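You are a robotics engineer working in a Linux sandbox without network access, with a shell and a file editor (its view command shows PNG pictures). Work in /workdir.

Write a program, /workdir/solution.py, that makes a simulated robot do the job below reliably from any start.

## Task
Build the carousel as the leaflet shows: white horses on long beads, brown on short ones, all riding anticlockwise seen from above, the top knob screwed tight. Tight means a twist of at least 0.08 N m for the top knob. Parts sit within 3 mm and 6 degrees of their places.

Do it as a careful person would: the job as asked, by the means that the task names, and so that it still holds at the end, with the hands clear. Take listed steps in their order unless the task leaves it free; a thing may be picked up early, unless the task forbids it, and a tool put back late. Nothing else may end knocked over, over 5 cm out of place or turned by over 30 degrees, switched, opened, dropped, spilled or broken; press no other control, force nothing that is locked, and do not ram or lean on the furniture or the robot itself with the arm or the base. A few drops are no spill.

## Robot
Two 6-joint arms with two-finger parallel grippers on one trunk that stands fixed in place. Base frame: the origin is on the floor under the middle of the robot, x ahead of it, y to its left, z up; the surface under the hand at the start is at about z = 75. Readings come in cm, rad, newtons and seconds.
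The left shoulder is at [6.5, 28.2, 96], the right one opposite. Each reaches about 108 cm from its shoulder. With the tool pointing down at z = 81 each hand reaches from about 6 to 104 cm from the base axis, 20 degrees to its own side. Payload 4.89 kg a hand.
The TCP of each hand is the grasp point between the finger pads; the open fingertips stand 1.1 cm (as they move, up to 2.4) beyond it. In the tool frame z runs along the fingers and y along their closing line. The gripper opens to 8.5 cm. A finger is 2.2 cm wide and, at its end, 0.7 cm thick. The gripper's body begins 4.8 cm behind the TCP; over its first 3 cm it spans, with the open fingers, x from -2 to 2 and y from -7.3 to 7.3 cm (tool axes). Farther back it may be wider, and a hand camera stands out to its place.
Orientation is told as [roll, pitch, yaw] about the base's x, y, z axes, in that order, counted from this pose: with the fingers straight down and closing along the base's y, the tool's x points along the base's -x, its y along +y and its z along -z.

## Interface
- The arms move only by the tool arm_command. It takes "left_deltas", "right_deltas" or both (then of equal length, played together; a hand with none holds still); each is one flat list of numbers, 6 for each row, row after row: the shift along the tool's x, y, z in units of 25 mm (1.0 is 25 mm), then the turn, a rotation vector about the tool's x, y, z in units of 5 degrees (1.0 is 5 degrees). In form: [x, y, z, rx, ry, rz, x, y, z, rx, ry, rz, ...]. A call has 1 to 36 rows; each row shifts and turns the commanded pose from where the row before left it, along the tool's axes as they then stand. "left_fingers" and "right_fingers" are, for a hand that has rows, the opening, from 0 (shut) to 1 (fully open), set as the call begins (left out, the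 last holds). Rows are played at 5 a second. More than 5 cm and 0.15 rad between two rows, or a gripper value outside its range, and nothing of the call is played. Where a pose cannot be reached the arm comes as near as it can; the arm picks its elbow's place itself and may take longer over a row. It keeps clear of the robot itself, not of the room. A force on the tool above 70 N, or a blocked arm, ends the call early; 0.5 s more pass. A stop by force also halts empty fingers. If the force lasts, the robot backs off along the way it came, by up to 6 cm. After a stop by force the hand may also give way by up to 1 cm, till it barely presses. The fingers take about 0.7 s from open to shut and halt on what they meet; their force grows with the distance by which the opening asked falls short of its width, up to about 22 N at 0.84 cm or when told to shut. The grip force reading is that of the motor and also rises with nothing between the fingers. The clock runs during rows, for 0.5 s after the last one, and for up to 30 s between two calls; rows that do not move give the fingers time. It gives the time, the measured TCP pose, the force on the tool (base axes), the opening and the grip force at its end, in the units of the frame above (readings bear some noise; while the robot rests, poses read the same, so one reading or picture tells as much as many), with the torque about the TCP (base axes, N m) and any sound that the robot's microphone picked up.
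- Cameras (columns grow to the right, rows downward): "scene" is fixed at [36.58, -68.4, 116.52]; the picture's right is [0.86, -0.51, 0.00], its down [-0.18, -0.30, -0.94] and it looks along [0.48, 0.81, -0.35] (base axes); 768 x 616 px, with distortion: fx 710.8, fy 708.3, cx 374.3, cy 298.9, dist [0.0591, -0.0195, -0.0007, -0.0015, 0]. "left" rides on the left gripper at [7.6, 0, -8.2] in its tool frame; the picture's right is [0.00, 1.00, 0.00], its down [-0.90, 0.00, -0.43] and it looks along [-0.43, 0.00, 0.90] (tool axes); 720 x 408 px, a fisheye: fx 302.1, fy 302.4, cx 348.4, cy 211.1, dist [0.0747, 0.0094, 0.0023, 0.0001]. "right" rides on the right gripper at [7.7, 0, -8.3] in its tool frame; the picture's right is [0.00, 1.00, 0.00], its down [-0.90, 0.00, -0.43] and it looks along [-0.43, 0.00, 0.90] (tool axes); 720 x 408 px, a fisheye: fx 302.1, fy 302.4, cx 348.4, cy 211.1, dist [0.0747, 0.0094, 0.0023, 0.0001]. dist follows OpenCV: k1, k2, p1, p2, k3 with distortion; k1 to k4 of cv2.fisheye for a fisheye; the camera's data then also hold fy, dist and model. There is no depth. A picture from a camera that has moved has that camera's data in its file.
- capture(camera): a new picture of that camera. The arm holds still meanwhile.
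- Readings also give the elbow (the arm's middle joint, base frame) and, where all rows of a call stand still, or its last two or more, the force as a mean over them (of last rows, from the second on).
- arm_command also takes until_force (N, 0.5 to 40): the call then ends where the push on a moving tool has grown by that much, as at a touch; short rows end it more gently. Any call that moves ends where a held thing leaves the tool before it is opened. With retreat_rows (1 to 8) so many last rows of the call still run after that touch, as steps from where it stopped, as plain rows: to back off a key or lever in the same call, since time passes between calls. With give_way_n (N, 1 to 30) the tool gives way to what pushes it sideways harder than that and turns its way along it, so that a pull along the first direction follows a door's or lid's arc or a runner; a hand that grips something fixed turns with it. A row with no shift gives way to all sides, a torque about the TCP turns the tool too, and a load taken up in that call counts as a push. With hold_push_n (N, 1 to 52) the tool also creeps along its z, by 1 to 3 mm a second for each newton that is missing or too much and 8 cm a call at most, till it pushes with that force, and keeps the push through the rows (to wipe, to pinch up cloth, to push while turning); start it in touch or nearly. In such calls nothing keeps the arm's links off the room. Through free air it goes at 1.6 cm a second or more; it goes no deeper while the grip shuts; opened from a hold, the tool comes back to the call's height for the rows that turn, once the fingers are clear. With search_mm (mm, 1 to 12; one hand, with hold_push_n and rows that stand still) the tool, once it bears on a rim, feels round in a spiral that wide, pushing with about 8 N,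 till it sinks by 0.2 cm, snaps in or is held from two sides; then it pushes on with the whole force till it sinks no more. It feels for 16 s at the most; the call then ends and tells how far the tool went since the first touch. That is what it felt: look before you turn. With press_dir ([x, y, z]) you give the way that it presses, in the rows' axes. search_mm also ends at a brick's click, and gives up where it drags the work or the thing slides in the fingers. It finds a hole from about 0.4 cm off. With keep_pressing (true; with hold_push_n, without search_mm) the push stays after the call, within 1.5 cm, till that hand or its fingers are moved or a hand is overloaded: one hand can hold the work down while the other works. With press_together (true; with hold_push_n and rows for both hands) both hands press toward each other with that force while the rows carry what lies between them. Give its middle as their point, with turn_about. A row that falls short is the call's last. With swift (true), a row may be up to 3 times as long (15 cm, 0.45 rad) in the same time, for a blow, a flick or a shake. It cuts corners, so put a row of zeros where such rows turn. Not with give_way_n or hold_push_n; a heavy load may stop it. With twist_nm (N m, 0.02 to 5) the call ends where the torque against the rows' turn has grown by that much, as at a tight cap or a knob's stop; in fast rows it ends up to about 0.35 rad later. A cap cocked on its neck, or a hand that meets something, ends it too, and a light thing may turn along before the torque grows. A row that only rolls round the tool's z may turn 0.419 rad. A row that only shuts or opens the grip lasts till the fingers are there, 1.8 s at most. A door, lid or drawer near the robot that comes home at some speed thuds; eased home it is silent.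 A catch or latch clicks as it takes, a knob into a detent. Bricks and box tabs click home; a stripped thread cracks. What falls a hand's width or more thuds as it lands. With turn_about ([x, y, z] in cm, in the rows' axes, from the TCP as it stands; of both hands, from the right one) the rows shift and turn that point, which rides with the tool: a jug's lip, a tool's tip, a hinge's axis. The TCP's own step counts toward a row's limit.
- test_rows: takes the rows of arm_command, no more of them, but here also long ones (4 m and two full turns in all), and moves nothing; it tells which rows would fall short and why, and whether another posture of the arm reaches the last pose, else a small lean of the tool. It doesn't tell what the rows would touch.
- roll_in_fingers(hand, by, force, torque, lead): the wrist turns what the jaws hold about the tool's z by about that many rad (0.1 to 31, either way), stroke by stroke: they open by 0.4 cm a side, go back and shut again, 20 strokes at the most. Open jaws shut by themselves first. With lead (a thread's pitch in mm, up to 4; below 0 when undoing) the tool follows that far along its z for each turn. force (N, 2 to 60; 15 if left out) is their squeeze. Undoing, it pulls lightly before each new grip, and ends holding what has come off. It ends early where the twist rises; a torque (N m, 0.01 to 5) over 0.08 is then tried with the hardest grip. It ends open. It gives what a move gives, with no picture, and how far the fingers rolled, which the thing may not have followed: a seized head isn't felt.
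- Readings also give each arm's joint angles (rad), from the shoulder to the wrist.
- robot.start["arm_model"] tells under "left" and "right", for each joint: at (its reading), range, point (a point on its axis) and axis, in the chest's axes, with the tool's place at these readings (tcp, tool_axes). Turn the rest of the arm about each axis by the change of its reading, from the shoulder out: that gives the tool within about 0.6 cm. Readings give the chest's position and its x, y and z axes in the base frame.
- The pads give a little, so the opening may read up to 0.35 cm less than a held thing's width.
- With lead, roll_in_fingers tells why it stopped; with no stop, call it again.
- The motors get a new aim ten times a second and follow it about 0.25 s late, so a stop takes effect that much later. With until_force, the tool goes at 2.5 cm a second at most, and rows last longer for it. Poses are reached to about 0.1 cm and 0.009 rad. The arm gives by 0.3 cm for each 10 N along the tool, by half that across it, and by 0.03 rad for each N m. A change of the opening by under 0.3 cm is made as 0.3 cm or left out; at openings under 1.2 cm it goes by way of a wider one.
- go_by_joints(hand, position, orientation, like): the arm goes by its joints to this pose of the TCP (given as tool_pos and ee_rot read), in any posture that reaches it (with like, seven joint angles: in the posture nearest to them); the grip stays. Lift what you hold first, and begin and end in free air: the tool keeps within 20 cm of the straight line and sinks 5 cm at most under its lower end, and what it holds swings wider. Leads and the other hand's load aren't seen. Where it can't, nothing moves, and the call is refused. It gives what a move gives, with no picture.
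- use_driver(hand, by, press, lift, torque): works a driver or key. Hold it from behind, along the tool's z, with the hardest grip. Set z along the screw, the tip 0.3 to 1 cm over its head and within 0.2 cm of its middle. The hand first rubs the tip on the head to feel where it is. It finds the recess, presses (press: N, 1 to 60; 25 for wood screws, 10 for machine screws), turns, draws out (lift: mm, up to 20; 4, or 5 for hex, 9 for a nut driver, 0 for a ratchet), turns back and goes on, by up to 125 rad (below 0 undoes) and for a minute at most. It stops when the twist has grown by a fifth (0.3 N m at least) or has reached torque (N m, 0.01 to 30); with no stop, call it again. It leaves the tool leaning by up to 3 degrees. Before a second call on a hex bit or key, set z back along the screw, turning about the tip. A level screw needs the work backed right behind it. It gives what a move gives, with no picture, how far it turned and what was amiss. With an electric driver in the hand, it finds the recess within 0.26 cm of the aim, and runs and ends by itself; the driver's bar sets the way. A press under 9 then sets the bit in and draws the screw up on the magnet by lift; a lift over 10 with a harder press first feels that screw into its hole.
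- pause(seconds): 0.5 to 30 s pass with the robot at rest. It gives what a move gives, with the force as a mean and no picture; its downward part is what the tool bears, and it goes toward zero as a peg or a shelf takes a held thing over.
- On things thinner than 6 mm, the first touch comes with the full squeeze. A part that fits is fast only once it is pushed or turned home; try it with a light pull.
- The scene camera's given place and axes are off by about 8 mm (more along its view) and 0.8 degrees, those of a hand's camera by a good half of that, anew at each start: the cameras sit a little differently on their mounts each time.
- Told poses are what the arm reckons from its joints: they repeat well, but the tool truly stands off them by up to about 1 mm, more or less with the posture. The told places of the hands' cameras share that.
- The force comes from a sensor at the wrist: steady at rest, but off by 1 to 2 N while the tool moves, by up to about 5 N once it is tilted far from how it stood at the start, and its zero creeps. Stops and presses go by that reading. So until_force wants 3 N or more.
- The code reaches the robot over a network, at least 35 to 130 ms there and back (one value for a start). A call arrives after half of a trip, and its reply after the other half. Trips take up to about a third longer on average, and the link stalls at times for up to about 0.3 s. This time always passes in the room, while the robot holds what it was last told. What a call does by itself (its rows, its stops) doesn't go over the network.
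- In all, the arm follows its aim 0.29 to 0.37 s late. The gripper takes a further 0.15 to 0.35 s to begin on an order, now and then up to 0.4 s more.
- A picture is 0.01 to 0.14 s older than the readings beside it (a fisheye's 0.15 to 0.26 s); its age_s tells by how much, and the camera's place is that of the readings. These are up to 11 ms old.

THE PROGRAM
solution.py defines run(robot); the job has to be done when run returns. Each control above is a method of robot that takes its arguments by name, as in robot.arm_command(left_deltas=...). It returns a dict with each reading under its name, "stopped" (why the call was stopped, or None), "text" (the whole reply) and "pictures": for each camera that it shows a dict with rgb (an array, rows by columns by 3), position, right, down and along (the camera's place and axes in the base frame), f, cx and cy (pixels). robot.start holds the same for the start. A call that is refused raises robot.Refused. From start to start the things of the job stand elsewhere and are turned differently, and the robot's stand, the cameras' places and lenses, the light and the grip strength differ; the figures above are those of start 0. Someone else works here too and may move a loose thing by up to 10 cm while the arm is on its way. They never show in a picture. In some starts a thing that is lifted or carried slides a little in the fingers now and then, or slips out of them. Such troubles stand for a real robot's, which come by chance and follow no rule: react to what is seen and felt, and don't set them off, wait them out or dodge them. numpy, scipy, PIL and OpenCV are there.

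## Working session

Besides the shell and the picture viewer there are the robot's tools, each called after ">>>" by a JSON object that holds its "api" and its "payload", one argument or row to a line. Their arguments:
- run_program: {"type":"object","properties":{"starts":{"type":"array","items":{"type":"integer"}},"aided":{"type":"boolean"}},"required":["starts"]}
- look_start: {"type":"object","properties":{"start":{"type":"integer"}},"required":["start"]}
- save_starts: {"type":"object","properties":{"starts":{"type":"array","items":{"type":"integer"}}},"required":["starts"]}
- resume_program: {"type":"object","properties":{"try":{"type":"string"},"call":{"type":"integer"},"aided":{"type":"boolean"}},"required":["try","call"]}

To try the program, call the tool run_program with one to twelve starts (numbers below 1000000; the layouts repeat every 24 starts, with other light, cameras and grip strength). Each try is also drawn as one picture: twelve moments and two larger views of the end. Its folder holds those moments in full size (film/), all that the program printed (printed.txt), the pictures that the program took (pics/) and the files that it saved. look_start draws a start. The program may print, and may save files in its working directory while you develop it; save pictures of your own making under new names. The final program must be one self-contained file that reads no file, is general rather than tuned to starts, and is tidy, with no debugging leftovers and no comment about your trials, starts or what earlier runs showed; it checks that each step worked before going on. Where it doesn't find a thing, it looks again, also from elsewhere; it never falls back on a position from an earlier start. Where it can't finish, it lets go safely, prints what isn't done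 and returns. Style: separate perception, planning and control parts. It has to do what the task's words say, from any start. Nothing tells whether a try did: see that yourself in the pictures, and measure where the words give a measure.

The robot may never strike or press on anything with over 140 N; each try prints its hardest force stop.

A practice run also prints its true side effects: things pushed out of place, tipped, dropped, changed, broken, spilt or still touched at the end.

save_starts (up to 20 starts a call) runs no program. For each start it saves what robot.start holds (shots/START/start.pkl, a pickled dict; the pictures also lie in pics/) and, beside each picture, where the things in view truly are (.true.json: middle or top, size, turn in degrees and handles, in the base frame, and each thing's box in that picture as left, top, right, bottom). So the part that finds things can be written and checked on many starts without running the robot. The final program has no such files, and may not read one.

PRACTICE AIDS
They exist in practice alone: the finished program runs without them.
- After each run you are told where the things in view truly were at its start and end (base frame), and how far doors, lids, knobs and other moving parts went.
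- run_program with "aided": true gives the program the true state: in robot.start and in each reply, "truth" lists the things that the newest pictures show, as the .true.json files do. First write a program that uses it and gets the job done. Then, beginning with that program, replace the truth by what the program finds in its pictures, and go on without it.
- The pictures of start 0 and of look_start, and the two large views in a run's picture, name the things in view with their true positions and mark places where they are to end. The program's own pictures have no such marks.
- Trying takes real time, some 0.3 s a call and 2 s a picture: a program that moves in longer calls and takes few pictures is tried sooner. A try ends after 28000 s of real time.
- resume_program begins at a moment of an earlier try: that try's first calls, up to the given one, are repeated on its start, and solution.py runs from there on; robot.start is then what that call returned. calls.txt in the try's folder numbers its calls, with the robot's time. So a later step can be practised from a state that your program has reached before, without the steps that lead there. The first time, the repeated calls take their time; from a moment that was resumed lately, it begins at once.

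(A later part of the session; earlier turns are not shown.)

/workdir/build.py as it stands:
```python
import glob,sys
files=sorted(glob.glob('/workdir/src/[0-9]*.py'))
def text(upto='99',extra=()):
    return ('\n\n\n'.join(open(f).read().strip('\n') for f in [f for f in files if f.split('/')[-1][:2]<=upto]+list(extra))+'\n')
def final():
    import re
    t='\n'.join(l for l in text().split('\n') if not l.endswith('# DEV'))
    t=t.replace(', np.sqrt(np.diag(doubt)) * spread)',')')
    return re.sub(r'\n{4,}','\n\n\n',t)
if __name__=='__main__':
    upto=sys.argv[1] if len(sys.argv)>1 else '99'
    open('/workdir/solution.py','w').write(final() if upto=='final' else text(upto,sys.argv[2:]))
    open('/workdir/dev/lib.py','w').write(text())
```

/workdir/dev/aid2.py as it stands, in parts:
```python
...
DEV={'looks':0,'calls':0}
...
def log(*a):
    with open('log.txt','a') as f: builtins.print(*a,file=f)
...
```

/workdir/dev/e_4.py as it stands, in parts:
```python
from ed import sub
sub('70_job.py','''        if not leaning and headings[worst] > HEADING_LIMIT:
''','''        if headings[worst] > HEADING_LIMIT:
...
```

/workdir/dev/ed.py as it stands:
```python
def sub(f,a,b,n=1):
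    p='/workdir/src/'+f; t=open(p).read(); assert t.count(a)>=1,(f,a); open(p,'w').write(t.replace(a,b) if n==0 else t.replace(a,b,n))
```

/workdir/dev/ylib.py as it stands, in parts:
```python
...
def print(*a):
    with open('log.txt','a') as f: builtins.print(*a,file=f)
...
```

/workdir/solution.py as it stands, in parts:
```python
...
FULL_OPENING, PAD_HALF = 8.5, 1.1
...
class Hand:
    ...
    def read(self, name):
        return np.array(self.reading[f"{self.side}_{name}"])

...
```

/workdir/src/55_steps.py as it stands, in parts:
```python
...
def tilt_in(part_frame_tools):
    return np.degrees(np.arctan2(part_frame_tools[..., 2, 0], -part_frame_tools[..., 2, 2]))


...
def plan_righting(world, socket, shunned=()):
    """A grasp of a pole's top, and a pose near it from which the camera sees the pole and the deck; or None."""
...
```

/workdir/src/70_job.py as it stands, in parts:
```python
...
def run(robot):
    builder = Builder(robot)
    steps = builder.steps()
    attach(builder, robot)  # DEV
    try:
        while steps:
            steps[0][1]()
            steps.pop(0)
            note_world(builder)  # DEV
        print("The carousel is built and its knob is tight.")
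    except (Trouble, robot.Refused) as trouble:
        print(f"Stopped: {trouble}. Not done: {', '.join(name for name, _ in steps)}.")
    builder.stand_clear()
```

```bash
cd /workdir && cat src/40_find.py src/45_close.py
```

```text
# =============================================================================
# PERCEPTION: finding parts anywhere on the table
# =============================================================================

HULL_CELL = 0.3
HULL_HEIGHTS = np.array([0.25, 0.6, 0.95, 1.3, 1.8, 2.3, 2.8, 3.3, 3.9, 4.5, 5.1])
TABLE_AREA = (np.array([-27.0, -50.0]), np.array([21.0, 50.0]))
BASE_AREA = (np.array([-20.0, -28.0]), np.array([20.0, 28.0]))
ON_GROUND = np.array([0.3, 0.3, 0.02, 0.005, 0.005, 0.08])
PROPPED = np.array([0.35, 0.35, 0.25, 0.1, 0.1, 0.12])


class Hull:
    """A grid of cells over the ground, and how far the views agree that each has a colour."""

    def __init__(self, world, views, area, ground):
        spans = [np.arange(low, high, HULL_CELL) for low, high in zip(*area)]
        self.ground = apply(world.board, np.stack(np.meshgrid(*spans, [0.0], indexing="ij"), -1)[:, :, 0])
        self.ground[..., 2] = ground(self.ground)
        self.world = world
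        cells = self.ground + HULL_HEIGHTS[:, None, None, None] * UP
        self.views, self.lookups = views, [view.lookup(cells) for view in views]
        self.witnesses = np.sum([seen for _, seen in self.lookups], 0, np.float32) + 0.6

    def candidates(self, kind, count):
        """For the places where the part's shape fills its colour best: a score and the likeliest poses."""
        full = (sum(view.shade(kind.colour).ravel()[index] * seen for view, (index, seen) in zip(self.views, self.lookups))
                / self.witnesses) ** 2
        span = np.arange(-int(kind.radius / HULL_CELL) - 3, int(kind.radius / HULL_CELL) + 4) * HULL_CELL
        cells = np.stack(np.meshgrid(HULL_HEIGHTS, span, span, indexing="ij"), -1)[..., [1, 2, 0]]
        poses, scores = kind.resting(np.radians(15)), []
        for pose in poses:
            local = apply(inverse(pose), cells)
            depth = np.min([solid.distance(local) for solid in kind.solids if solid.colour == kind.colour], 0)
            inside, shell = depth < 0.03, (depth > 0.4) & (depth < 0.9)
            kernel = (inside / inside.sum() - shell / shell.sum()).astype(np.float32)
            scores.append(sum(cv2.filter2D(layer, -1, k, borderType=cv2.BORDER_CONSTANT) for layer, k in zip(full, kernel) if k.any()))
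        scores = np.array(scores)
        best, found = scores.max(0), []
        for thing in self.world.things:
            if thing.kind in (LEAFLET, DECK, CANOPY):
                best[thing.distance(self.ground + 0.3 * UP) < 0] = 0
        for _ in range(count):
            i, j = np.unravel_index(best.argmax(), best.shape)
            if best[i, j] < 0.04:
                break
            near = np.s_[max(0, i - 4):i + 5, max(0, j - 4):j + 5]
            local = scores[:, near[0], near[1]].reshape(len(poses), -1)
            options = shifted(poses, self.ground[near].reshape(-1, 3)[local.argmax(1)])[np.argsort(-local.max(1))]
            likely = options[:(local.max(1) > 0.7 * best[i, j]).sum()]
            standing = options[options[:, 2, 2] > 0.9][:1]
            found.append((best[i, j], np.concatenate([standing, likely]) if kind.radius < 2.5 else likely))
            best[np.linalg.norm(self.ground - self.ground[i, j], axis=2) < max(1.5, 0.6 * kind.radius)] = 0
        return found


def unlike(kind, poses, most):
    """The first few poses that differ clearly from one another."""
    kept = []
    for pose in poses:
        if len(kept) < most and all(kind.turn_between(pose, other) > (0.2 if kind is DECK else 0.6) for other in kept):
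            kept.append(pose)
    return kept


def best_views(views, thing, count=5):
    """The nearest views that have a thing in their clear part."""
    showing = [view for view in views if view.lookup(thing.middle[None])[1][0]]
    return sorted(showing, key=lambda view: np.linalg.norm(view.eye - thing.middle))[:count]


def measure_loose(world, thing, views):
    """Fit a part that stands, lies or leans near its pose."""
    views = best_views(views, thing)
    result = fit(thing, views, world.things, frame(thing.middle), PROPPED)
    free = Thing(thing.kind, result.pose)
    level = Thing(thing.kind, world.settled(free))
    lean = np.linalg.norm(spin_between(free.pose, level.pose))
    if lean < 0.04 + 0.2 / thing.kind.radius and abs(level.middle[2] - free.middle[2]) < 0.35:
        result = fit(level, views, [t for t in world.things if t is not thing], frame(thing.middle), ON_GROUND)
    return result


def is_taken(world, thing):
    """Whether other things already fill a good share of this one's place."""
    cells = np.stack(np.meshgrid(*np.linspace(thing.kind.low, thing.kind.high, 9).T), -1).reshape(-1, 3)
    cells = apply(thing.pose, cells[thing.kind.distance(cells) < 0.05])
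    return (np.min([other.distance(cells) for other in world.things], 0) < -0.1).mean() > 0.12


def best_fit(fits, good):
    """The best of some fits, which are only worked out until a good one turns up."""
    best = None
    for result in fits:
        best = result if best is None or result.support > best.support + 0.02 else best
        if best.support > good:
            break
    return best


def find_parts(world, views):
    """Replace what the world knows of the loose parts by what the views show."""
    world.things = [thing for thing in world.things if not thing.loose]
    hull = Hull(world, views, TABLE_AREA, world.ground)
    for kind in LOOSE_KINDS:
        lacking, doubtful = kind.count - len(world.of(kind, loose=False)), []
        for score, poses in hull.candidates(kind, kind.count + 6) if lacking else ():
            things = [Thing(kind, pose) for pose in unlike(kind, poses, 6 if kind is DECK else 4)]
            if len(world.of(kind)) < lacking and not is_taken(world, things[0]):
                result = best_fit((measure_loose(world, thing, views) for thing in things), good=0.7)
                thing, trust = Thing(kind, result.pose), result.support * min(1.0, result.seen / 100)
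                log("   cand", kind.name, round(float(score), 2), round(float(result.support), 2), result.seen, thing.middle, round(float(thing.pose[2, 2]), 2))  # DEV
                if trust > 0.62 and not is_taken(world, thing):
                    world.things.append(thing)
                elif trust > 0.38:
                    doubtful.append((trust + score, thing))
        for _, thing in sorted(doubtful, key=lambda entry: -entry[0]):
            if len(world.of(kind)) < lacking and not is_taken(world, thing):
                world.things.append(thing)


def find_board(views):
    """A world that holds the base and the board's fixtures, or None if the base isn't seen."""
    guess = World(frame((85.0, 0.0, BOARD_TOP)))
    for _, poses in Hull(guess, views, BASE_AREA, lambda points: BOARD_TOP).candidates(BASE, 2):
        base = Thing(BASE, poses[0])
        result = fit(base, best_views(views, base, 8), [], base.pose, np.array([0.4, 0.4, 0, 0, 0, 0]))
        if result.support > 0.35:
            return World(result.pose)
    return None


def find_leaflet(world, views):
    """Move the world's leaflet to where the views show it."""
    leaflet = world.of(LEAFLET, loose=False)[0]
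    views = sorted(views, key=lambda view: np.linalg.norm(view.eye - origin(leaflet.pose)))[:4]
    guesses = [leaflet.pose @ frame((0, y, 0)) for y in (0, -4, 4, -8, 8, -12, 12)]
    result = best_fit((fit(Thing(SHEET, pose), views, [], pose, np.array([1.2, 1.5, 0, 0, 0, 0.04])) for pose in guesses), good=0.85)
    log("leaflet", result, origin(result.pose), np.degrees(bearing(axis(result.pose, 0))))  # DEV
    if result.support > 0.35:
        leaflet.pose = result.pose
# =============================================================================
# PERCEPTION: close looks with the working hand's camera
# =============================================================================

TRUSTED = 0.33


def examine(world, thing, view):
    """A loose part's pose from close by, or None if it isn't where it was."""
    others = [other for other in world.things if other is not thing]
    poses = [thing.pose]
    if thing.kind is SHORT_BEAD:
        foot = thing.middle * (1, 1, 0) + UP * world.ground(thing.middle[None])[0]
        poses = unlike(thing.kind, [thing.pose, *shifted(thing.kind.resting(np.pi / 4), foot)], 5)
    spread = ON_GROUND * (1, 1, 1, 1, 1, max(1.0, 5 / thing.kind.radius) if not thing.upright else 1)
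    result = best_fit((fit(Thing(thing.kind, pose), [view], others, frame(thing.middle), spread) for pose in poses), good=0.7)
    log("   examine", thing.kind.name, result, Thing(thing.kind, result.pose).middle - thing.middle)  # DEV
    return result.pose if result.support > TRUSTED + 0.07 else None


def strayed(world, view, near):
    """The loose parts round a point that are in plain view but no longer at their places."""
    gone = []
    for thing in world.things:
        if thing.loose and 0.1 < np.linalg.norm(thing.middle - near) < 18 + thing.kind.radius:
            result = fit(thing, [view], world.things, frame(thing.middle), ON_GROUND)
            log("   near", thing.kind.name, result) if result.support < 0.45 else None  # DEV
            if result.seen > 25 and result.support < 0.22:
                gone.append(thing)
    return gone


def likelier(usual, other):
    """Of two fits the first, unless the other is clearly better; the more it is turned, the clearer."""
    turn = angle_between(axis(usual.pose, 2), axis(other.pose, 2))
    return other if other.support > usual.support + 0.12 + 0.2 * min(turn, 0.5) else usual


def measure_held(view, kind, pinch, in_hand):
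    """A held part's pose in the tool's frame, or None if it isn't in the fingers."""
    thing = Thing(kind, view.tool @ in_hand)
    pivot = frame(apply(thing.pose, [pinch.centre])[0], view.tool[:3, :3])
    turn = np.clip(0.008 * kind.radius, 0.012, 0.035)
    steady = np.array([0.15, 0.08 if kind.round else 0.2, 0.15, turn, turn, turn])
    result = fit(thing, [view], [], pivot, steady)
    log("   held", kind.name, result, origin(inverse(thing.pose) @ result.pose), np.degrees(rotation_vector((inverse(thing.pose) @ result.pose)[:3, :3])))  # DEV
    if result.support < 0.62:
        slid = [Thing(kind, shifted(turned(thing.pose, origin(pivot), about(axis(pivot, 1), swing)), -drop * UP))
                for drop in (0.2, 0.9) for swing in (0, -0.2, 0.2, -0.4, 0.4)]
        other = best_fit((fit(trial, [view], [], pivot, np.array([0.3, 0.1, 0.3, 0.04, 0.1, 0.04])) for trial in slid), good=0.75)
        log("   slid?", other, origin(inverse(thing.pose) @ other.pose), np.degrees(rotation_vector((inverse(thing.pose) @ other.pose)[:3, :3])))  # DEV
        result = likelier(result, other)
    if result.support < 0.5 and kind.period:
        swung = [Thing(kind, turned(thing.pose, origin(pivot), about(way, swing)))
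                 for swing in (0.25, -0.25, 0.5, -0.5, 0.8, -0.8) for way in (UP, axis(pivot, 0), axis(pivot, 2))]
        other = best_fit((fit(trial, [view], [], pivot, np.array([0.25, 0.2, 0.25, 0.1, 0.1, 0.1])) for trial in swung), good=0.65)
        log("   swung?", other, origin(inverse(thing.pose) @ other.pose), np.degrees(rotation_vector((inverse(thing.pose) @ other.pose)[:3, :3])))  # DEV
        result = likelier(result, other)
    return inverse(view.tool) @ result.pose if result.support > TRUSTED - 0.08 else None


def measure_spindle(world, view):
    """The top of the spindle, or None. The world's carousel follows what is seen."""
    top = world.centre + SPINDLE_TOP * UP
    guide = (world.of(CANOPY, loose=False) or [world.base])[0]
    result = fit(guide, [view], world.things, frame(top), np.array([0.2, 0.2, 0.03, 0.005, 0.005, 0]))
    log("   spindle", result, apply(result.pose @ inverse(guide.pose), [top])[0])  # DEV
    if result.support < TRUSTED:
        return None
    seen = apply(result.pose @ inverse(guide.pose), [top])[0]
    world.move_carousel(seen - top)
    return seen


def measure_deck(world, view, doubt=0.05):
    """The deck's pose, or None. The world's carousel follows what is seen."""
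    deck = world.deck
    result = fit(deck, [view], world.things, deck.pose, np.array([0.2, 0.2, 0.04, 0.006, 0.006, doubt]))
    log("   deck", result, origin(result.pose), np.degrees(bearing(axis(inverse(deck.pose) @ result.pose, 0))))  # DEV
    if result.support < TRUSTED:
        return None
    world.move_carousel(origin(result.pose) - origin(deck.pose), bearing(axis(inverse(deck.pose) @ result.pose, 0)))
    return result.pose


def measure_pole(world, views, socket):
    """The top of a pole, which has some play in its socket, or None."""
    pole = Thing(POLE, world.seat(POLE, socket))
    others = [thing for thing in world.things if thing is not world.stacks[socket][0]]
    result = fit(pole, views, others, frame(origin(pole.pose) + POLE_PIVOT * UP), np.array([0.04, 0.04, 0.02, 0.05, 0.05, 0]))
    log("   pole", result, apply(result.pose, [POLE.height * UP])[0], "lean", result.pose[:2, 2] * 10)  # DEV
    return apply(result.pose, [POLE.height * UP])[0] if result.support > TRUSTED - 0.08 else None


def measure_entry(world, view, kind, socket):
    """The point where a part is to meet the spindle, its socket or its pole, or None."""
    if socket is None:
        return measure_spindle(world, view)
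    deck = measure_deck(world, view)
    if kind is POLE:
        return None if deck is None else apply(deck @ SOCKETS[socket], [SOCKET_TOP * UP])[0]
    return measure_pole(world, [view], socket)


def measure_seated(world, views, thing):
    """How far a part that should be home is turned from its pose, or None if it isn't seen there."""
    turn = 0.1 if thing.kind.period else 0.0
    result = fit(thing, views, world.things, frame(thing.middle), np.array([0.15, 0.15, 0.12, 0.02, 0.02, turn]))
    log("   seated", thing.kind.name, result, origin(result.pose) - origin(thing.pose), np.degrees(rotation_vector(result.pose[:3, :3] @ thing.pose[:3, :3].T)))  # DEV
    if result.support < TRUSTED - 0.08 or result.pose[2, 3] > thing.pose[2, 3] + 0.35:
        return None
    return 0.0 if thing.kind.round else bearing(axis(inverse(thing.pose) @ result.pose, 0))


def find_deck_again(world, views):
    """Bring the world's carousel to the place and the turn that the views show."""
    deck = world.deck
    views, spread = best_views(views, deck), np.array([0.2, 0.2, 0.02, 0.003, 0.003, 0.08])
    trials = [Thing(DECK, turned(deck.pose, world.centre, about(UP, turn))) for turn in (0, 0.25, -0.25, 0.5, -0.5, 0.75)]
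    others = [thing for thing in world.things if thing not in world.carousel]
    fits = [fit(trial, views, others, deck.pose, spread) for trial in trials]
    result = max(fits, key=lambda entry: entry.support + 0.03 * (entry is fits[0]))
    log("   deck again", [str(f) for f in fits], np.degrees(bearing(axis(inverse(deck.pose) @ result.pose, 0))))  # DEV
    if result.support > TRUSTED:
        world.move_carousel(origin(result.pose) - origin(deck.pose), wrap(bearing(axis(inverse(deck.pose) @ result.pose, 0)), np.pi / 2))
```

```bash
cd /workdir && cat src/50_planning.py
```

```text
# =============================================================================
# PLANNING: clearance, grasps and routes
# =============================================================================

PAD_GAP, AMPLE, LIFT = 0.22, 1.5, 2.6
AZIMUTHS = np.radians(np.arange(-180, 180, 12))
TILTS = np.radians([-45, -38, -30, -15, 0, 15, 30, 38, 45, 50, 55, 60])


def load_balls(kind, in_hand):
    """Balls, in the tool's frame, that fill a held part."""
    step = 0.8 if kind.high[0] < 4 else 1.3
    spans = [np.linspace(low + 0.3, high - 0.3, 2 + int((high - low - 0.6) / step)) for low, high in zip(kind.low, kind.high)]
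    grid = np.stack(np.meshgrid(*spans), -1).reshape(-1, 3)
    depth = kind.distance(grid)
    shell = grid[(depth < 0.1) & (depth > -step)]
    return np.c_[apply(in_hand, shell), np.full(len(shell), 0.45)]


def clearances(world, side, tools, balls, skip=()):
    """Room between the arm and the ground and each thing, (poses, things + 1); negative if out of reach."""
    joints, slack = joints_for(side, tools)
    things = [t for t in world.things if t not in skip]
    room = np.full((len(tools), len(things) + 1), AMPLE)
    room[slack <= 0] = -9.0
    able = np.nonzero(slack > 0)[0]
    if not len(able):
        return room
    points, radii = [apply(tools[able], balls[:, :3])], [balls[:, 3]]
    for (start, end, radius), count in zip(arm_chain(side, joints[able])[1], (2, 10, 6, 5)):
        points.append(np.linspace(start, end, count, axis=1))
        radii.append(np.full(count, radius + 0.8))
    points, radii = np.concatenate(points, 1), np.concatenate(radii)
    beside, above = world.off_board(points), points[..., 2] - BOARD_TOP
    to_board = np.where((beside > 0) & (above > 0), np.hypot(beside, above), np.maximum(beside, above))
    room[able, 0] = (np.minimum(to_board, points[..., 2] - TABLE_TOP) - radii).min(1)
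    reach = radii[:, None] + AMPLE
    poses, corners = np.array([t.pose for t in things]), np.array([(t.kind.low, t.kind.high) for t in things])
    middles, halves = apply(poses, corners).mean(1), (np.abs(poses[:, :3, :3]) * np.diff(corners, axis=1) / 2).sum(2)
    overlap = ((points.min(0) - reach < (middles + halves)[:, None]) & (points.max(0) + reach > (middles - halves)[:, None])).all(2)
    for index in np.nonzero(overlap.any(1))[0]:
        near = np.nonzero(overlap[index])[0]
        rows, cols = np.nonzero((np.abs(points[:, near] - middles[index]) < halves[index] + reach[near]).all(2))
        if len(rows):
            np.minimum.at(room[:, index + 1], able[rows], things[index].distance(points[rows, near[cols]]) - radii[near[cols]])
    return room


def crowding(world, side, tools, balls, skip=(), sweep=np.zeros((1, 3))):
    """Cost of tool poses, each swept through some offsets: infinite if one touches a thing or is out of reach."""
    swept = shifted(tools[:, None], sweep)
    joints, slack = joints_for(side, swept)
    slack, live = slack.min(1), np.nonzero(slack.min(1) > 0)[0]
    strain = (0.6 * (joints[:, 0, 4] - np.pi / 2) ** 2 + 2 * np.maximum(0, 0.8 - joints[..., 2].min(1))
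              + 0.05 * np.maximum(0, -SIDES[side] * tools[:, 1, 3] - 8))
    room = clearances(world, side, swept[live, 0], balls, skip)
    live, room = live[room.min(1) > 0], room[room.min(1) > 0]
    if len(live) and swept.shape[1] > 1:
        rest = clearances(world, side, swept[live, 1:].reshape(-1, 4, 4), balls, skip)
        room = np.minimum(room, rest.reshape(len(live), swept.shape[1] - 1, -1).min(1))
    cost = np.full(len(tools), np.inf)
    tight = np.where(room > 0, np.exp(-np.abs(room) / 0.35) - np.exp(-AMPLE / 0.35), np.inf)
    cost[live] = np.maximum(tight, 0).sum(1) + np.exp(-slack[live] / 0.04) + strain[live]
    return cost


def way_out(world, side, tool, opening, leeway=0.0):
    """For open fingers round a part: the cheapest straight way in and out, as cost and offset."""
    along = axis(tool, 2)
    ways = 4.5 * unit(np.array([UP - along, -along, UP, 0.25 * UP - unit(along * (1, 1, 0))]))
    sweep = ways[:, None] * np.linspace(0, 1, 6)[:, None]
    costs = crowding(world, side, np.array([tool] * len(ways)), gripper_balls(opening, leeway), sweep=sweep)
    costs += 0.05 * np.arange(len(ways))
    return costs.min(), ways[costs.argmin()]


@dataclass
class Grasp:
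    side: str
    pinch: Pinch
    tool: np.ndarray
    opening: float
    cost: float
    way: np.ndarray = None


def overhang(tools, width):
    """For tool poses in a part's frame, how far the pads stand out below its foot; negative if they end above it."""
    return -apply(tools, [(x, 0, fingertip(width)) for x in (-PAD_HALF, PAD_HALF)])[..., 2].min(-1)


def pinch_poses(world, thing, pinch):
    """Tool poses that take this pinch, with the pads clear of the ground now and, if they can be, once the part stands."""
    rotation, centre = thing.pose[:3, :3], apply(thing.pose, [pinch.centre])[0]
    if pinch.closing is None and thing.upright:
        lines = [about(UP, azimuth)[:, 1] for azimuth in AZIMUTHS]
    else:
        line = unit(np.cross(UP, rotation[:, 2])) if pinch.closing is None else rotation @ pinch.closing
        lines = [line, -line] if abs(line[2]) < 0.4 else []
    tools = []
    tip = fingertip(pinch.width)
    for line, tilt in itertools.product(lines, TILTS):
        level = tool_rotation(bearing(line) + np.pi / 2, tilt)
        aim = swing_between(level[:, 1], line * np.sign(line @ level[:, 1])) @ level
        corners = centre + np.array([(x, 0, pinch.depth) for x in (-PAD_HALF, PAD_HALF)]) @ aim.T
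        shift = np.zeros(3)
        if not thing.upright and aim[:, 2] @ rotation[:, 2] < -0.5:
            shift += rotation[:, 2] * np.clip(0.1 + pinch.floor - apply(inverse(thing.pose), corners)[:, 2].min(), 0.0, 0.15)
        floor = world.ground(centre[None])[0] if not thing.upright else thing.pose[2, 3] + pinch.floor
        sag = abs(line[2]) * (pinch.width / 2 + 1.5)
        shift += UP * max(0.0, floor + PAD_GAP + sag - (corners + shift)[:, 2].min())
        tools.append(frame(centre + shift - (tip - pinch.depth) * aim[:, 2], aim))
    return np.array(tools).reshape(-1, 4, 4)


def find_grasps(world, thing, wanted):
    """The grasps with room for the open fingers, among those that wanted(tools in the part's frame, pinch) allows."""
    grasps = []
    for pinch in thing.kind.pinches:
        tools = pinch_poses(world, thing, pinch)
        tools = tools[wanted(inverse(thing.pose) @ tools, pinch)]
        makes = [(1.5, 0.0, 0.0), (0.8, 0.0, 1.0)] + [(1.0, 0.22, 1.8)] * (not thing.upright)
        for side, (spare, higher, penalty) in itertools.product(SIDES, makes):
            poses, opening = shifted(tools, higher * UP), pinch.width + spare
            costs = crowding(world, side, poses, gripper_balls(opening)) + penalty + pinch.cost
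            grasps += [Grasp(side, pinch, tool, opening, cost) for tool, cost in zip(poses, costs) if cost < np.inf]
    return grasps


def close_on(thing, tips):
    """For pads whose ends are at these poses: the tool centred on the part, the width held, and the grip's flaws."""
    local = apply(inverse(tips) @ thing.pose, thing.kind.skin).astype(np.float32)
    between = (np.abs(local[..., 0]) < PAD_HALF) & (local[..., 2] < 0) & (local[..., 2] > -3.6)
    contacts = []
    for sign in (1, -1):
        outward = np.where(between, sign * local[..., 1], -9.0)
        touching = between & (outward > outward.max(1, keepdims=True) - 0.08)
        contacts.append((local * touching[..., None]).sum(1) / np.maximum(1, touching.sum(1))[:, None])
    contacts = np.array(contacts)
    span, centre = contacts[0] - contacts[1], contacts.mean(0)
    widths = np.clip(span[:, 1] + 0.05, 0.5, 8.0)
    hold = np.minimum(PAD_HALF - np.abs(contacts[..., 0]), -contacts[..., 2]).min(0)
    flaws = 6 * np.maximum(0, 0.55 - hold) + 12 * (span[:, 0] ** 2 + span[:, 2] ** 2) / widths ** 2 + 5 * np.maximum(0, widths - 5.4)
    tools = tips @ frame(centre * (0, 1, 0) - fingertip(widths)[:, None] * UP)
    return tools, widths, apply(inverse(thing.pose) @ tips, centre[:, None])[:, 0], flaws


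def search_grasps(world, thing, side):
    """Grasps of any make for a part in an awkward place, found by trial and refinement."""
    def tips_of(trials):
        lean = about(UP, trials[:, 0]) @ about((1, 0, 0), trials[:, 2])
        return frame(thing.middle + trials[:, 3:], lean @ tool_rotation(0.0, trials[:, 1]))

    scale = np.array([1.0, 0.6, 0.25, *[0.45 * thing.kind.radius] * 3])
    trials = RANDOM.normal(size=(30000, 6)) * scale * (9, 1, 1, 1, 1, 1)
    for blur in (0.25, 0.18, 0.12, 0.08, 0.05, 0.03, 0.0):
        tips = tips_of(trials)
        slack = joints_for(side, shifted(tips @ frame(-2 * UP), np.array([[0 * UP], [(LIFT + 1) * UP]])))[1].min(0)
        kept = np.nonzero((slack > 0.02) & (tips[:, 2, 3] > world.ground(origin(tips)) + 0.3))[0][:3000]
        batches = [close_on(thing, batch) for batch in np.array_split(tips[kept], 6)]
        tools, widths, centres, flaws = map(np.concatenate, zip(*batches))
        costs, openings = np.full(len(kept), np.inf), np.round(2 * widths + 2.4) / 2
        for opening in np.unique(openings[flaws < 3]):
            rows = np.nonzero((openings == opening) & (flaws < 3))[0][:640]
            room = clearances(world, side, tools[rows], gripper_balls(min(opening, FULL_OPENING))).min(1)
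            costs[rows] = flaws[rows] + np.interp(room, (-9, 0.12, 0.5), (200, 2, 0)) + np.exp(-slack[kept[rows]] / 0.04)
        elite = np.argsort(costs)[:min(40, np.isfinite(costs).sum())]
        best = trials[kept[elite]]
        trials = np.concatenate([best] + [best + blur * scale * RANDOM.normal(size=best.shape) for _ in range(15)])
    grasps = [Grasp(side, Pinch(tuple(centres[i]), widths[i]), tools[i], openings[i], 1 + flaws[i]) for i in elite if flaws[i] < 2.2]
    for grasp in grasps:
        grasp.cost += crowding(world, side, grasp.tool[None], gripper_balls(grasp.opening))[0]
    return [grasp for grasp in grasps if grasp.cost < np.inf]


def price_grasp(world, thing, grasp):
    """Finds a grasp's way in, and adds to its cost what that way and the lift take."""
    if grasp.way is None:
        static = crowding(world, grasp.side, grasp.tool[None], gripper_balls(grasp.opening))[0]
        cost, grasp.way = way_out(world, grasp.side, grasp.tool, grasp.opening)
        lift = crowding(world, grasp.side, grasp.tool[None], gripper_balls(grasp.pinch.width), [thing],
                        np.linspace(0, LIFT + 1, 4)[:, None] * UP)[0]
        grasp.cost += max(cost, lift) - static
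    return grasp.cost


@dataclass
class Drop:
    """Where a held part goes: the tool's pose there, the height it comes down from, the way out."""
    tool: np.ndarray
    part: np.ndarray
    rise: float
    opening: float
    way: np.ndarray
    cost: float


def find_drops(world, side, thing, in_hand, width, seats, rise, prices=0.0, leeway=0.0):
    """The best few ways to lower a held part from rise above onto one of the seats, and to let go of it."""
    fall = np.clip(overhang(inverse(in_hand), width) + 0.18, 0.0, None if thing.kind.round else 0.2)
    tools = shifted(seats @ inverse(in_hand), fall * UP)
    column = np.linspace(0, rise, 2 + int(rise / 1.2))[:, None] * UP
    costs = prices + crowding(world, side, tools, gripper_balls(width, leeway), [thing], column)
    drops, before = [], thing.pose
    for index in np.argsort(costs)[:8]:
        thing.pose = seats[index]
        for spare, penalty in ((1.4, 0.0), (0.7, 1.0)) if costs[index] < np.inf and len(drops) < 3 else ():
            cost, way = way_out(world, side, tools[index], width + spare, leeway)
            if cost < np.inf:
                drops.append(Drop(tools[index], seats[index], rise, width + spare, way, costs[index] + cost + penalty))
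                break
    thing.pose = before
    return drops


def raised(side, tool, height, back):
    """The tool lifted to a height and drawn toward its shoulder, or None if the arm can't."""
    inward = unit((SHOULDER * (1, SIDES[side], 1) - origin(tool)) * (1, 1, 0))
    goal = shifted(tool, UP * max(0.0, height - tool[2, 3]) + back * inward)
    return goal if joints_for(side, goal)[1] > 0 else None


def refined(start, poses, step=1.0):
    return np.concatenate([straight(a, b, step, 0.05) for a, b in zip([start, *poses], poses)])


def find_route(world, side, start, goal, balls, skip=()):
    """Poses from start to goal: direct if there is room, else up, across and down with a halt at the corners."""
    ends = clearances(world, side, np.array([start, goal]), balls, skip)

    def is_free(first, poses, margin):
        fine = refined(first, poses)
        gaps = np.linalg.norm(origin(fine)[:, None] - np.array([origin(start), origin(goal)]), axis=2)
        needed = np.minimum(margin, (np.minimum(ends, margin) - 0.15 + 0.03 * gaps[..., None]).min(1))
        return (clearances(world, side, fine, balls, skip) > np.maximum(needed, -1.0)).all()

    for margin in (1.2, 0.3):
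        for height, back in [(0, 0)] + [(h, b) for b in (0, 8, 16, 26) for h in (88, 93, 98, 104, 111)]:
            legs = []
            for end in (start, goal):
                tops = [raised(side, end, height, b) for b in (0, back)]
                ways = [straight(end, top, 2.5) for top in tops if top is not None]
                legs.append(next((way for way in ways if is_free(end, way, margin)), None))
            if legs[0] is None or legs[1] is None:
                continue
            across = swinging(side, legs[0][-1], legs[1][-1])
            if is_free(legs[0][-1], across, margin):
                up, down = (np.concatenate([leg, leg[-1:]]) if np.abs(leg[-1] - end).max() > 1e-6 else leg[:0]
                            for leg, end in zip(legs, (start, goal)))
                return np.concatenate([up, across, down[:-1][::-1], [goal]])
    return None
```

```bash
cd /workdir && cat src/55_steps.py
```

```text
# =============================================================================
# PLANNING: which part to take, how, and where to bring it
# =============================================================================

HOVER, AWKWARD = 0.6, 2.5
WORK_BEARINGS = np.radians([135, 155, 180, 205, 225])
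ASIDE, PARKED = ((58, 34, 108), 170, 0), ((53, 39, 108), -28, 28)
SURVEY = [((68, 22, 106), 170, 0), ((76, 24, 101), 80, 0), ((74, 28, 101), -22, 25), ((88, 24, 100), -25, 40), ((82, 7, 101), -38, 40)]


@dataclass
class Plan:
    thing: Thing
    pose: np.ndarray        # of the part, with the end up that is to be on top
    grasp: Grasp
    turn: float = 0.0       # of the deck, to be made first

    @property
    def cost(self):
        return self.grasp.cost + (1.5 + 0.8 * abs(self.turn) if self.turn else 0.0)


def tilt_in(part_frame_tools):
    return np.degrees(np.arctan2(part_frame_tools[..., 2, 0], -part_frame_tools[..., 2, 2]))


def fit_for_mating(kind):
    """A filter for the grasps from which a part can be put on directly."""
    low, high = MATINGS[kind].tilts

    def wanted(tools, pinch):
        from_outside = kind.round or (pinch.closing[0] == 1) & (tools[:, 1, 2] > 0)
        return (tilt_in(tools) > low) & (tilt_in(tools) < high) & from_outside & (overhang(tools, pinch.width) < 0)
    return wanted


def fit_for_standing(tools, pinch):
    return (tilt_in(tools) > -47) & (tilt_in(tools) < 62)


def ways_to_take(world, thing, wanted=None, shunned=()):
    """Pairs of a part's pose and a grasp; a lying part that is the same either way up has two poses."""
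    flips = [0.0, np.pi] if thing.kind.reversible and not thing.upright else [0.0]
    ways = []
    for pose in turned(thing.pose, thing.middle, about(UP, flips)):
        posed = Thing(thing.kind, pose)
        grasps = find_grasps(world, posed, wanted) if wanted else [g for side in SIDES for g in search_grasps(world, posed, side)]
        ways += [(pose, grasp) for grasp in grasps if not any(np.abs(grasp.tool - tool).max() < 0.3 for tool in shunned)]
    return ways


def seats_for(world, kind, socket):
    """All poses that a part may have when it is home, and how far above them it has to come in."""
    spins = frame(rotation=about(UP, AZIMUTHS if kind.round else np.zeros(1)))
    return world.seat(kind, socket) @ spins, MATINGS[kind].entry - MATINGS[kind].seat + HOVER


def spare_places(world, thing):
    """Poses on free parts of the board where a part can be stood, the height to come in at, and their prices."""
    spots = apply(world.board, np.stack(np.meshgrid(np.arange(-20.0, 8), np.arange(-36.0, 37), [0.0]), -1).reshape(-1, 3))
    room = np.min([other.distance(spots + lift * UP) for other in world.things if other is not thing for lift in (0.4, 2.5)], 0)
    costs = (0.5 * np.maximum(0, 7.5 - room) + 0.03 * np.abs(spots[:, 1] - thing.middle[1])
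             + 0.04 * np.maximum(0, np.abs(spots[:, 1]) - 18) + 0.03 * np.abs(spots[:, 0] - 72))
    costs[(room < thing.kind.high[0] + 0.8) | (np.linalg.norm(spots - world.centre, axis=1) < 9.5 + thing.kind.high[0])] = np.inf
    spins, places, prices = frame(rotation=about(UP, AZIMUTHS[::2])), [], []
    for _ in range(8):
        index = costs.argmin()
        places += list(shifted(spins, spots[index]))
        prices += [costs[index]] * len(spins)
        costs[np.linalg.norm(spots - spots[index], axis=1) < 6] = np.inf
    seats = np.array(places)
    later = np.zeros(len(seats)) if thing.kind.round else cost_to_retake(world, thing, seats)
    if thing.upright:
        return seats, 2.0, prices + later
    lying = seats @ shifted(world.settled(thing), -thing.middle * (1, 1, 0) - UP * world.ground(thing.middle[None])[0])
    return np.concatenate([seats, lying]), 2.0, np.r_[prices + later, prices + cost_to_retake(world, thing, lying) + 5.0]


def cost_to_retake(world, thing, poses):
    """For a part set down in these poses, alike but for place and yaw, the cost of the grasp that takes it on."""
    pinch, resting = thing.kind.pinches[0], Thing(thing.kind, poses[0])
    holds = inverse(resting.pose) @ pinch_poses(world, resting, pinch)
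    holds = holds[(fit_for_mating(thing.kind) if resting.upright else fit_for_standing)(holds, pinch)]
    tools = poses @ holds[np.argmin(np.abs(tilt_in(holds) - 50))]
    sweep = unit(UP - axis(tools, 2))[:, None] * np.linspace(0, 4.5, 3)[:, None]
    costs = [crowding(world, side, tools, gripper_balls(pinch.width + 2), [thing], sweep) for side in SIDES]
    return np.minimum(7.0, np.min(costs, 0))


def joint_travel(side, a, b):
    return np.abs(joints_for(side, a)[0] - joints_for(side, b)[0]).max(-1)


def best_drop(side, tool, drops):
    """Of some drops the cheapest for an arm that comes from this pose, and its cost."""
    costs = [drop.cost + 0.15 * joint_travel(side, tool, drop.tool) for drop in drops]
    return drops[np.argmin(costs)], min(costs)


def best_plan(world, plans, destination):
    """The plan that makes taking a part and setting it on one of destination()'s seats cheapest, and its cost."""
    best, best_cost, least_drop, drops = None, np.inf, np.inf, {}
    for bound, plan in sorted(((plan.cost, plan) for plan in plans), key=lambda entry: entry[0]):
        if bound + min(least_drop, 2.0) > best_cost - 0.2:
            break
        grasp, in_hand = plan.grasp, inverse(plan.grasp.tool) @ plan.pose
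        hold = np.round(in_hand[:3, 2:] if plan.thing.kind.round else in_hand[:3], 1)
        key = (plan.turn, grasp.side, id(grasp.pinch), *np.round(2 * hold[:, -1]), *hold[:, :-1].ravel())
        if key not in drops:
            with world.turned_by(plan.turn):
                drops[key] = find_drops(world, grasp.side, plan.thing, in_hand, grasp.pinch.width, *destination())
        if drops[key]:
            drop_cost = best_drop(grasp.side, grasp.tool, drops[key])[1]
            least_drop = min(least_drop, drop_cost)
            if bound + drop_cost < best_cost and price_grasp(world, plan.thing, grasp) < np.inf and plan.cost + drop_cost < best_cost:
                best, best_cost = plan, plan.cost + drop_cost
    return best, best_cost


def turn_to_front(world, socket, heading=np.pi):
    return wrap(heading - bearing(axis(world.socket(socket), 0)))


def plan_round(world):
    """The sockets in the order in which an anticlockwise turn brings them to the front, and about that turn's angle."""
    turns = [turn_to_front(world, socket, np.pi + 0.12) for socket in range(len(SOCKETS))]
    first = np.argmin(np.abs(turns))
    return [(first - step) % len(SOCKETS) for step in range(len(SOCKETS))], turns[first] + np.radians(232)


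def plan_mating(world, kind, socket, shunned=()):
    """A plan that takes a part of this kind straight to its seat, after a turn of the deck if need be; or None."""
    turns = [0.0]
    if socket is not None and any(world.stacks):
        turns = [0.0] * int(abs(turn_to_front(world, socket)) < 1.2) + list(turn_to_front(world, socket, WORK_BEARINGS))
    plans = [Plan(thing, pose, grasp, turn) for thing in world.of(kind)
             for pose, grasp in ways_to_take(world, thing, fit_for_mating(kind), shunned) for turn in turns]
    return best_plan(world, plans, lambda: seats_for(world, kind, socket))[0]


def plan_staging(world, thing, shunned=()):
    """A plan that sets a part down on a free place, from where it is easy to take; or None."""
    places, options = spare_places(world, thing), []
    for wanted in (fit_for_standing, None):
        plans = [Plan(thing, pose, grasp) for pose, grasp in ways_to_take(world, thing, wanted, shunned)]
        options.append(best_plan(world, plans, lambda: places))
        if options[-1][0] and options[-1][0].cost < AWKWARD:
            break
    return min(options, key=lambda option: option[1])[0]


def ease_of_taking(world, thing):
    """The cost of a part's cheapest plain grasp."""
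    cost = np.inf
    for grasp in sorted((grasp for _, grasp in ways_to_take(world, thing, fit_for_standing)), key=lambda grasp: grasp.cost):
        if grasp.cost < cost - 0.2:
            cost = min(cost, price_grasp(world, thing, grasp))
    return cost


def plan_clearing(world, shunned=()):
    """A plan that moves a part which is where the deck will turn, or which the carousel will cut off; or None."""
    outline = Thing(OUTLINE, world.base.pose, loose=False)
    for thing in [t for t in world.things if t.loose and t.kind not in (POLE, DECK, CANOPY)]:
        under = outline.distance(apply(thing.pose, thing.kind.skin)).min() < 0.3
        if under or thing.middle[0] > world.centre[0] and np.linalg.norm(thing.middle - world.centre) < 24:
            world.things.append(outline)
            later = np.inf if under else ease_of_taking(world, thing)
            world.things.remove(outline)
            plan = plan_staging(world, thing, shunned) if later > AWKWARD else None
            if plan and plan.cost < later - 0.5:
                return plan
    return None


def neighbours(world, things):
    """The small loose parts that stand round these things, nearest first."""
    gaps = {other: min(thing.distance(other.middle[None])[0] for thing in things) for other in world.things
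            if other.loose and other not in things and other.kind not in (POLE, DECK, CANOPY)}
    return sorted((other for other in gaps if gaps[other] < 14), key=gaps.get)


@dataclass
class Drag:
    """A turn of the deck by the top of one of its poles."""
    socket: int
    grasp: Grasp
    angle: float
    follow: float           # the share of the turn that the hand, and with it the pole, makes too


def drag_poses(world, socket, tool, angles, follow):
    twisted = turned(tool, origin(world.socket(socket)), about(UP, (follow - 1) * angles))
    return turned(twisted, world.centre, about(UP, angles))


def plan_drag(world, angle):
    """A drag that gives the deck as much of a turn as one grasp can, or None."""
    pinch = POLE.pinches[-1]
    opening = pinch.width + 1.5
    for share in (1.0, 0.5, 0.34, 0.2):
        steps, options = angle * share * np.linspace(0, 1, 7), []
        for (socket, stack), side, follow in itertools.product(enumerate(world.stacks), SIDES, (1.0, 0.5, 0.0)):
            if not stack or len(stack) == 3 and follow < 1:
                continue
            tools = pinch_poses(world, stack[0], pinch)
            tools = tools[np.isin(np.round(tilt_in(inverse(stack[0].pose) @ tools)), (30, 45))]
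            arcs = drag_poses(world, socket, tools[:, None], steps, follow)
            joints, slack = joints_for(side, shifted(arcs[:, :, None], np.array([0 * UP, 4 * UP])))
            arcs = arcs[(slack.min((1, 2)) > 0.04) & (np.abs(np.diff(joints, axis=1)).max((1, 2, 3)) < 1.0)]
            costs = np.zeros(len(arcs))
            for index, step in enumerate(steps):
                with world.turned_by(step):
                    costs = np.maximum(costs, crowding(world, side, arcs[:, index], gripper_balls(opening)))
            options += [(Drag(socket, Grasp(side, pinch, arc[0], opening, cost + 0.3 * len(stack)), steps[-1], follow), arc[-1])
                        for arc, cost in zip(arcs, costs) if cost < AWKWARD + 1 / share]
        for drag, end in sorted(options, key=lambda option: option[0].grasp.cost):
            cost, drag.grasp.way = way_out(world, drag.grasp.side, drag.grasp.tool, opening)
            with world.turned_by(drag.angle):
                if cost + way_out(world, drag.grasp.side, end, opening)[0] < np.inf:
                    return drag
    return None


def plan_righting(world, socket, shunned=()):
    """A grasp of a pole's top, and a pose near it from which the camera sees the pole and the deck; or None."""
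    pole = world.stacks[socket][0]
    ways = ways_to_take(world, pole, lambda tools, pinch: (pinch is POLE.pinches[-1]) & (tilt_in(tools) > 40), shunned)
    for grasp in sorted((grasp for _, grasp in ways), key=lambda grasp: grasp.cost):
        places = shifted(grasp.tool, 2.5 * UP - np.outer((7.5, 5.0), unit(axis(grasp.tool, 0) * (1, 1, 0))))
        places = places[clearances(world, grasp.side, places, gripper_balls(grasp.opening)).min(1) > 0.5]
        if len(places) and price_grasp(world, pole, grasp) < np.inf:
            return grasp, places[0]
    return None


def plan_heading(world, horse):
    """The cheapest grasp by which a horse on its pole can be turned, or None."""
    grasps = sorted((grasp for _, grasp in ways_to_take(world, horse, fit_for_mating(horse.kind))), key=lambda grasp: grasp.cost)
    return next((grasp for grasp in grasps if price_grasp(world, horse, grasp) < np.inf), None)


def standoffs(hover, kind):
    """Tool poses back from the hover, from where the camera sees past the held part to its entry."""
    back = -unit(axis(hover, 0) * (1, 1, 0))
    reach = 1.15 * kind.high[1] + 3.6
    return shifted(hover, [back * (reach - less) + rise * UP for less in (0.0, 1.3) for rise in (0.4, 2.0, 4.5, 8.0)])


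def holding_upright(tool, in_hand, kind, seat):
    """The tool's pose next to this one that has the held part on the seat."""
    part = tool @ in_hand
    rotation = swing_between(axis(part, 2), axis(seat, 2)) @ part[:3, :3] if kind.round else seat[:3, :3]
    return frame(origin(seat), rotation) @ inverse(in_hand)


def dither(tool, attempt):
    """Level offsets to try round an entry, first along the camera's line of sight."""
    ahead = about(UP, attempt * np.pi / 4) @ unit(axis(tool, 0) * (1, 1, 0))
    across = np.cross(UP, ahead)
    return (0.14 + 0.05 * attempt) * np.array([0 * ahead, ahead, -ahead, across, -across])


def station(side, position, azimuth, tilt):
    """A pose given for the left hand, with angles in degrees, as it is for either hand."""
    return frame(np.multiply(position, (1, SIDES[side], 1)), tool_rotation(SIDES[side] * np.radians(azimuth), np.radians(tilt)))


def survey_stations(side, vary):
    """Poses from which one hand's camera sees its half of the table; vary moves them about."""
    stations = []
    for position, azimuth, tilt in SURVEY:
        moved = station(side, position + RANDOM.uniform((-5, -4, 0), (0, 4, 3)), azimuth + RANDOM.uniform(-8, 8), tilt)
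        stations.append(moved if vary and joints_for(side, moved)[1] > 0.03 else station(side, position, azimuth, tilt))
    return stations


def knob_tool(world, azimuth, height):
    return frame(world.centre * (1, 1, 0) + height * UP, tool_rotation(azimuth + np.pi, np.radians(-30)))


def plan_strokes(world, height):
    """The arm with the widest easy swing round the knob, and the azimuths where a stroke begins and ends."""
    azimuths, options = np.radians(np.arange(80, -81, -5)), []
    for side in SIDES:
        tools = np.array([knob_tool(world, azimuth, height) for azimuth in azimuths])
        easy = joints_for(side, shifted(tools[:, None], np.array([0 * UP, 4 * UP])))[1].min(1) > 0.1
        runs, count = ndimage.label(easy)
        for run in range(1, count + 1):
            span = azimuths[runs == run]
            options.append((len(span), side, span[0], span[-1]))
    return max(options)[1:]
```

```bash
cd /workdir && cp -r src src_old5 && cd dev && PYTHONPATH=. python - <<'EOF'
from ed import sub
sub('55_steps.py', 'def plan_righting(world, socket, shunned=()):', 'def plan_righting(world, socket):')
sub('55_steps.py', '(tilt_in(tools) > 40), shunned)', '(tilt_in(tools) > 40))')
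sub('50_planning.py', '    between = (np.abs(local[..., 0]) < PAD_HALF)', '    spanned = (np.abs(local[..., 0]) < PAD_HALF)')
sub('50_planning.py', 'outward = np.where(between, sign', 'outward = np.where(spanned, sign')
sub('50_planning.py', 'touching = between & (outward', 'touching = spanned & (outward')
EOF
cd /workdir && python build.py final && python - <<'EOF'
import ast,re
src=open('/workdir/solution.py').read()
t=ast.parse(src)
names={}
for n in ast.walk(t):
    if isinstance(n,(ast.FunctionDef,ast.ClassDef)): names[n.name]=n.lineno
for n in t.body:
    if isinstance(n,ast.Assign):
        for x in ast.walk(n.targets[0]):
            if isinstance(x,ast.Name): names[x.id]=n.lineno
for k,l in names.items():
    c=len(re.findall(r'\b'+k+r'\b',src))
    if c<2: print('unused',k,l)
# unused args / locals
for f in ast.walk(t):
    if isinstance(f,ast.FunctionDef):
        loads={x.id for x in ast.walk(f) if isinstance(x,ast.Name) and isinstance(x.ctx,ast.Load)}
        stores={x.id for x in ast.walk(f) if isinstance(x,ast.Name) and isinstance(x.ctx,ast.Store)}|{a.arg for a in f.args.args}
        u=stores-loads-{'_','self'}
        if u: print('unused local',f.name,u)
print(len(src.split('\n')), max(len(l) for l in src.split('\n')))
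EOF
python -m pyflakes solution.py 2>&1 | head; grep -n "DEV\|log(\|show(\|keep(" solution.py | head; awk 'length>130' solution.py | wc -l;  awk 'length>120' solution.py | wc -l
```

```text
unused __post_init__ 322
unused local fit_for_standing {'pinch'}
2230 140
python3.13: No module named pyflakes
587:        logs = np.log(cv2.GaussianBlur(self.rgb.astype(np.float32), (0, 0), 0.8) + 12)
606:                     (np.log(saturation), np.log(saturations, dtype=np.float32), 0.45), (brightness, brightnesses, 0.25))
13
60
```

```bash
cd /workdir/dev && PYTHONPATH=. python - <<'EOF'
from ed import sub
sub('70_job.py', '''    except (Trouble, robot.Refused) as trouble:
        print(''', '''    except Exception as trouble:
        log(traceback.format_exc())  # DEV
        print(''')
EOF
cd /workdir && python build.py 99 dev/aid2.py && python -c "import ast;ast.parse(open('solution.py').read())" && tail -5 solution.py
```

```text
    for h in b.hands.values(): h.robot=Counting()
_run=run
def run(robot):
    try: _run(robot)
    except Exception: log(traceback.format_exc()); print('CRASH')
```

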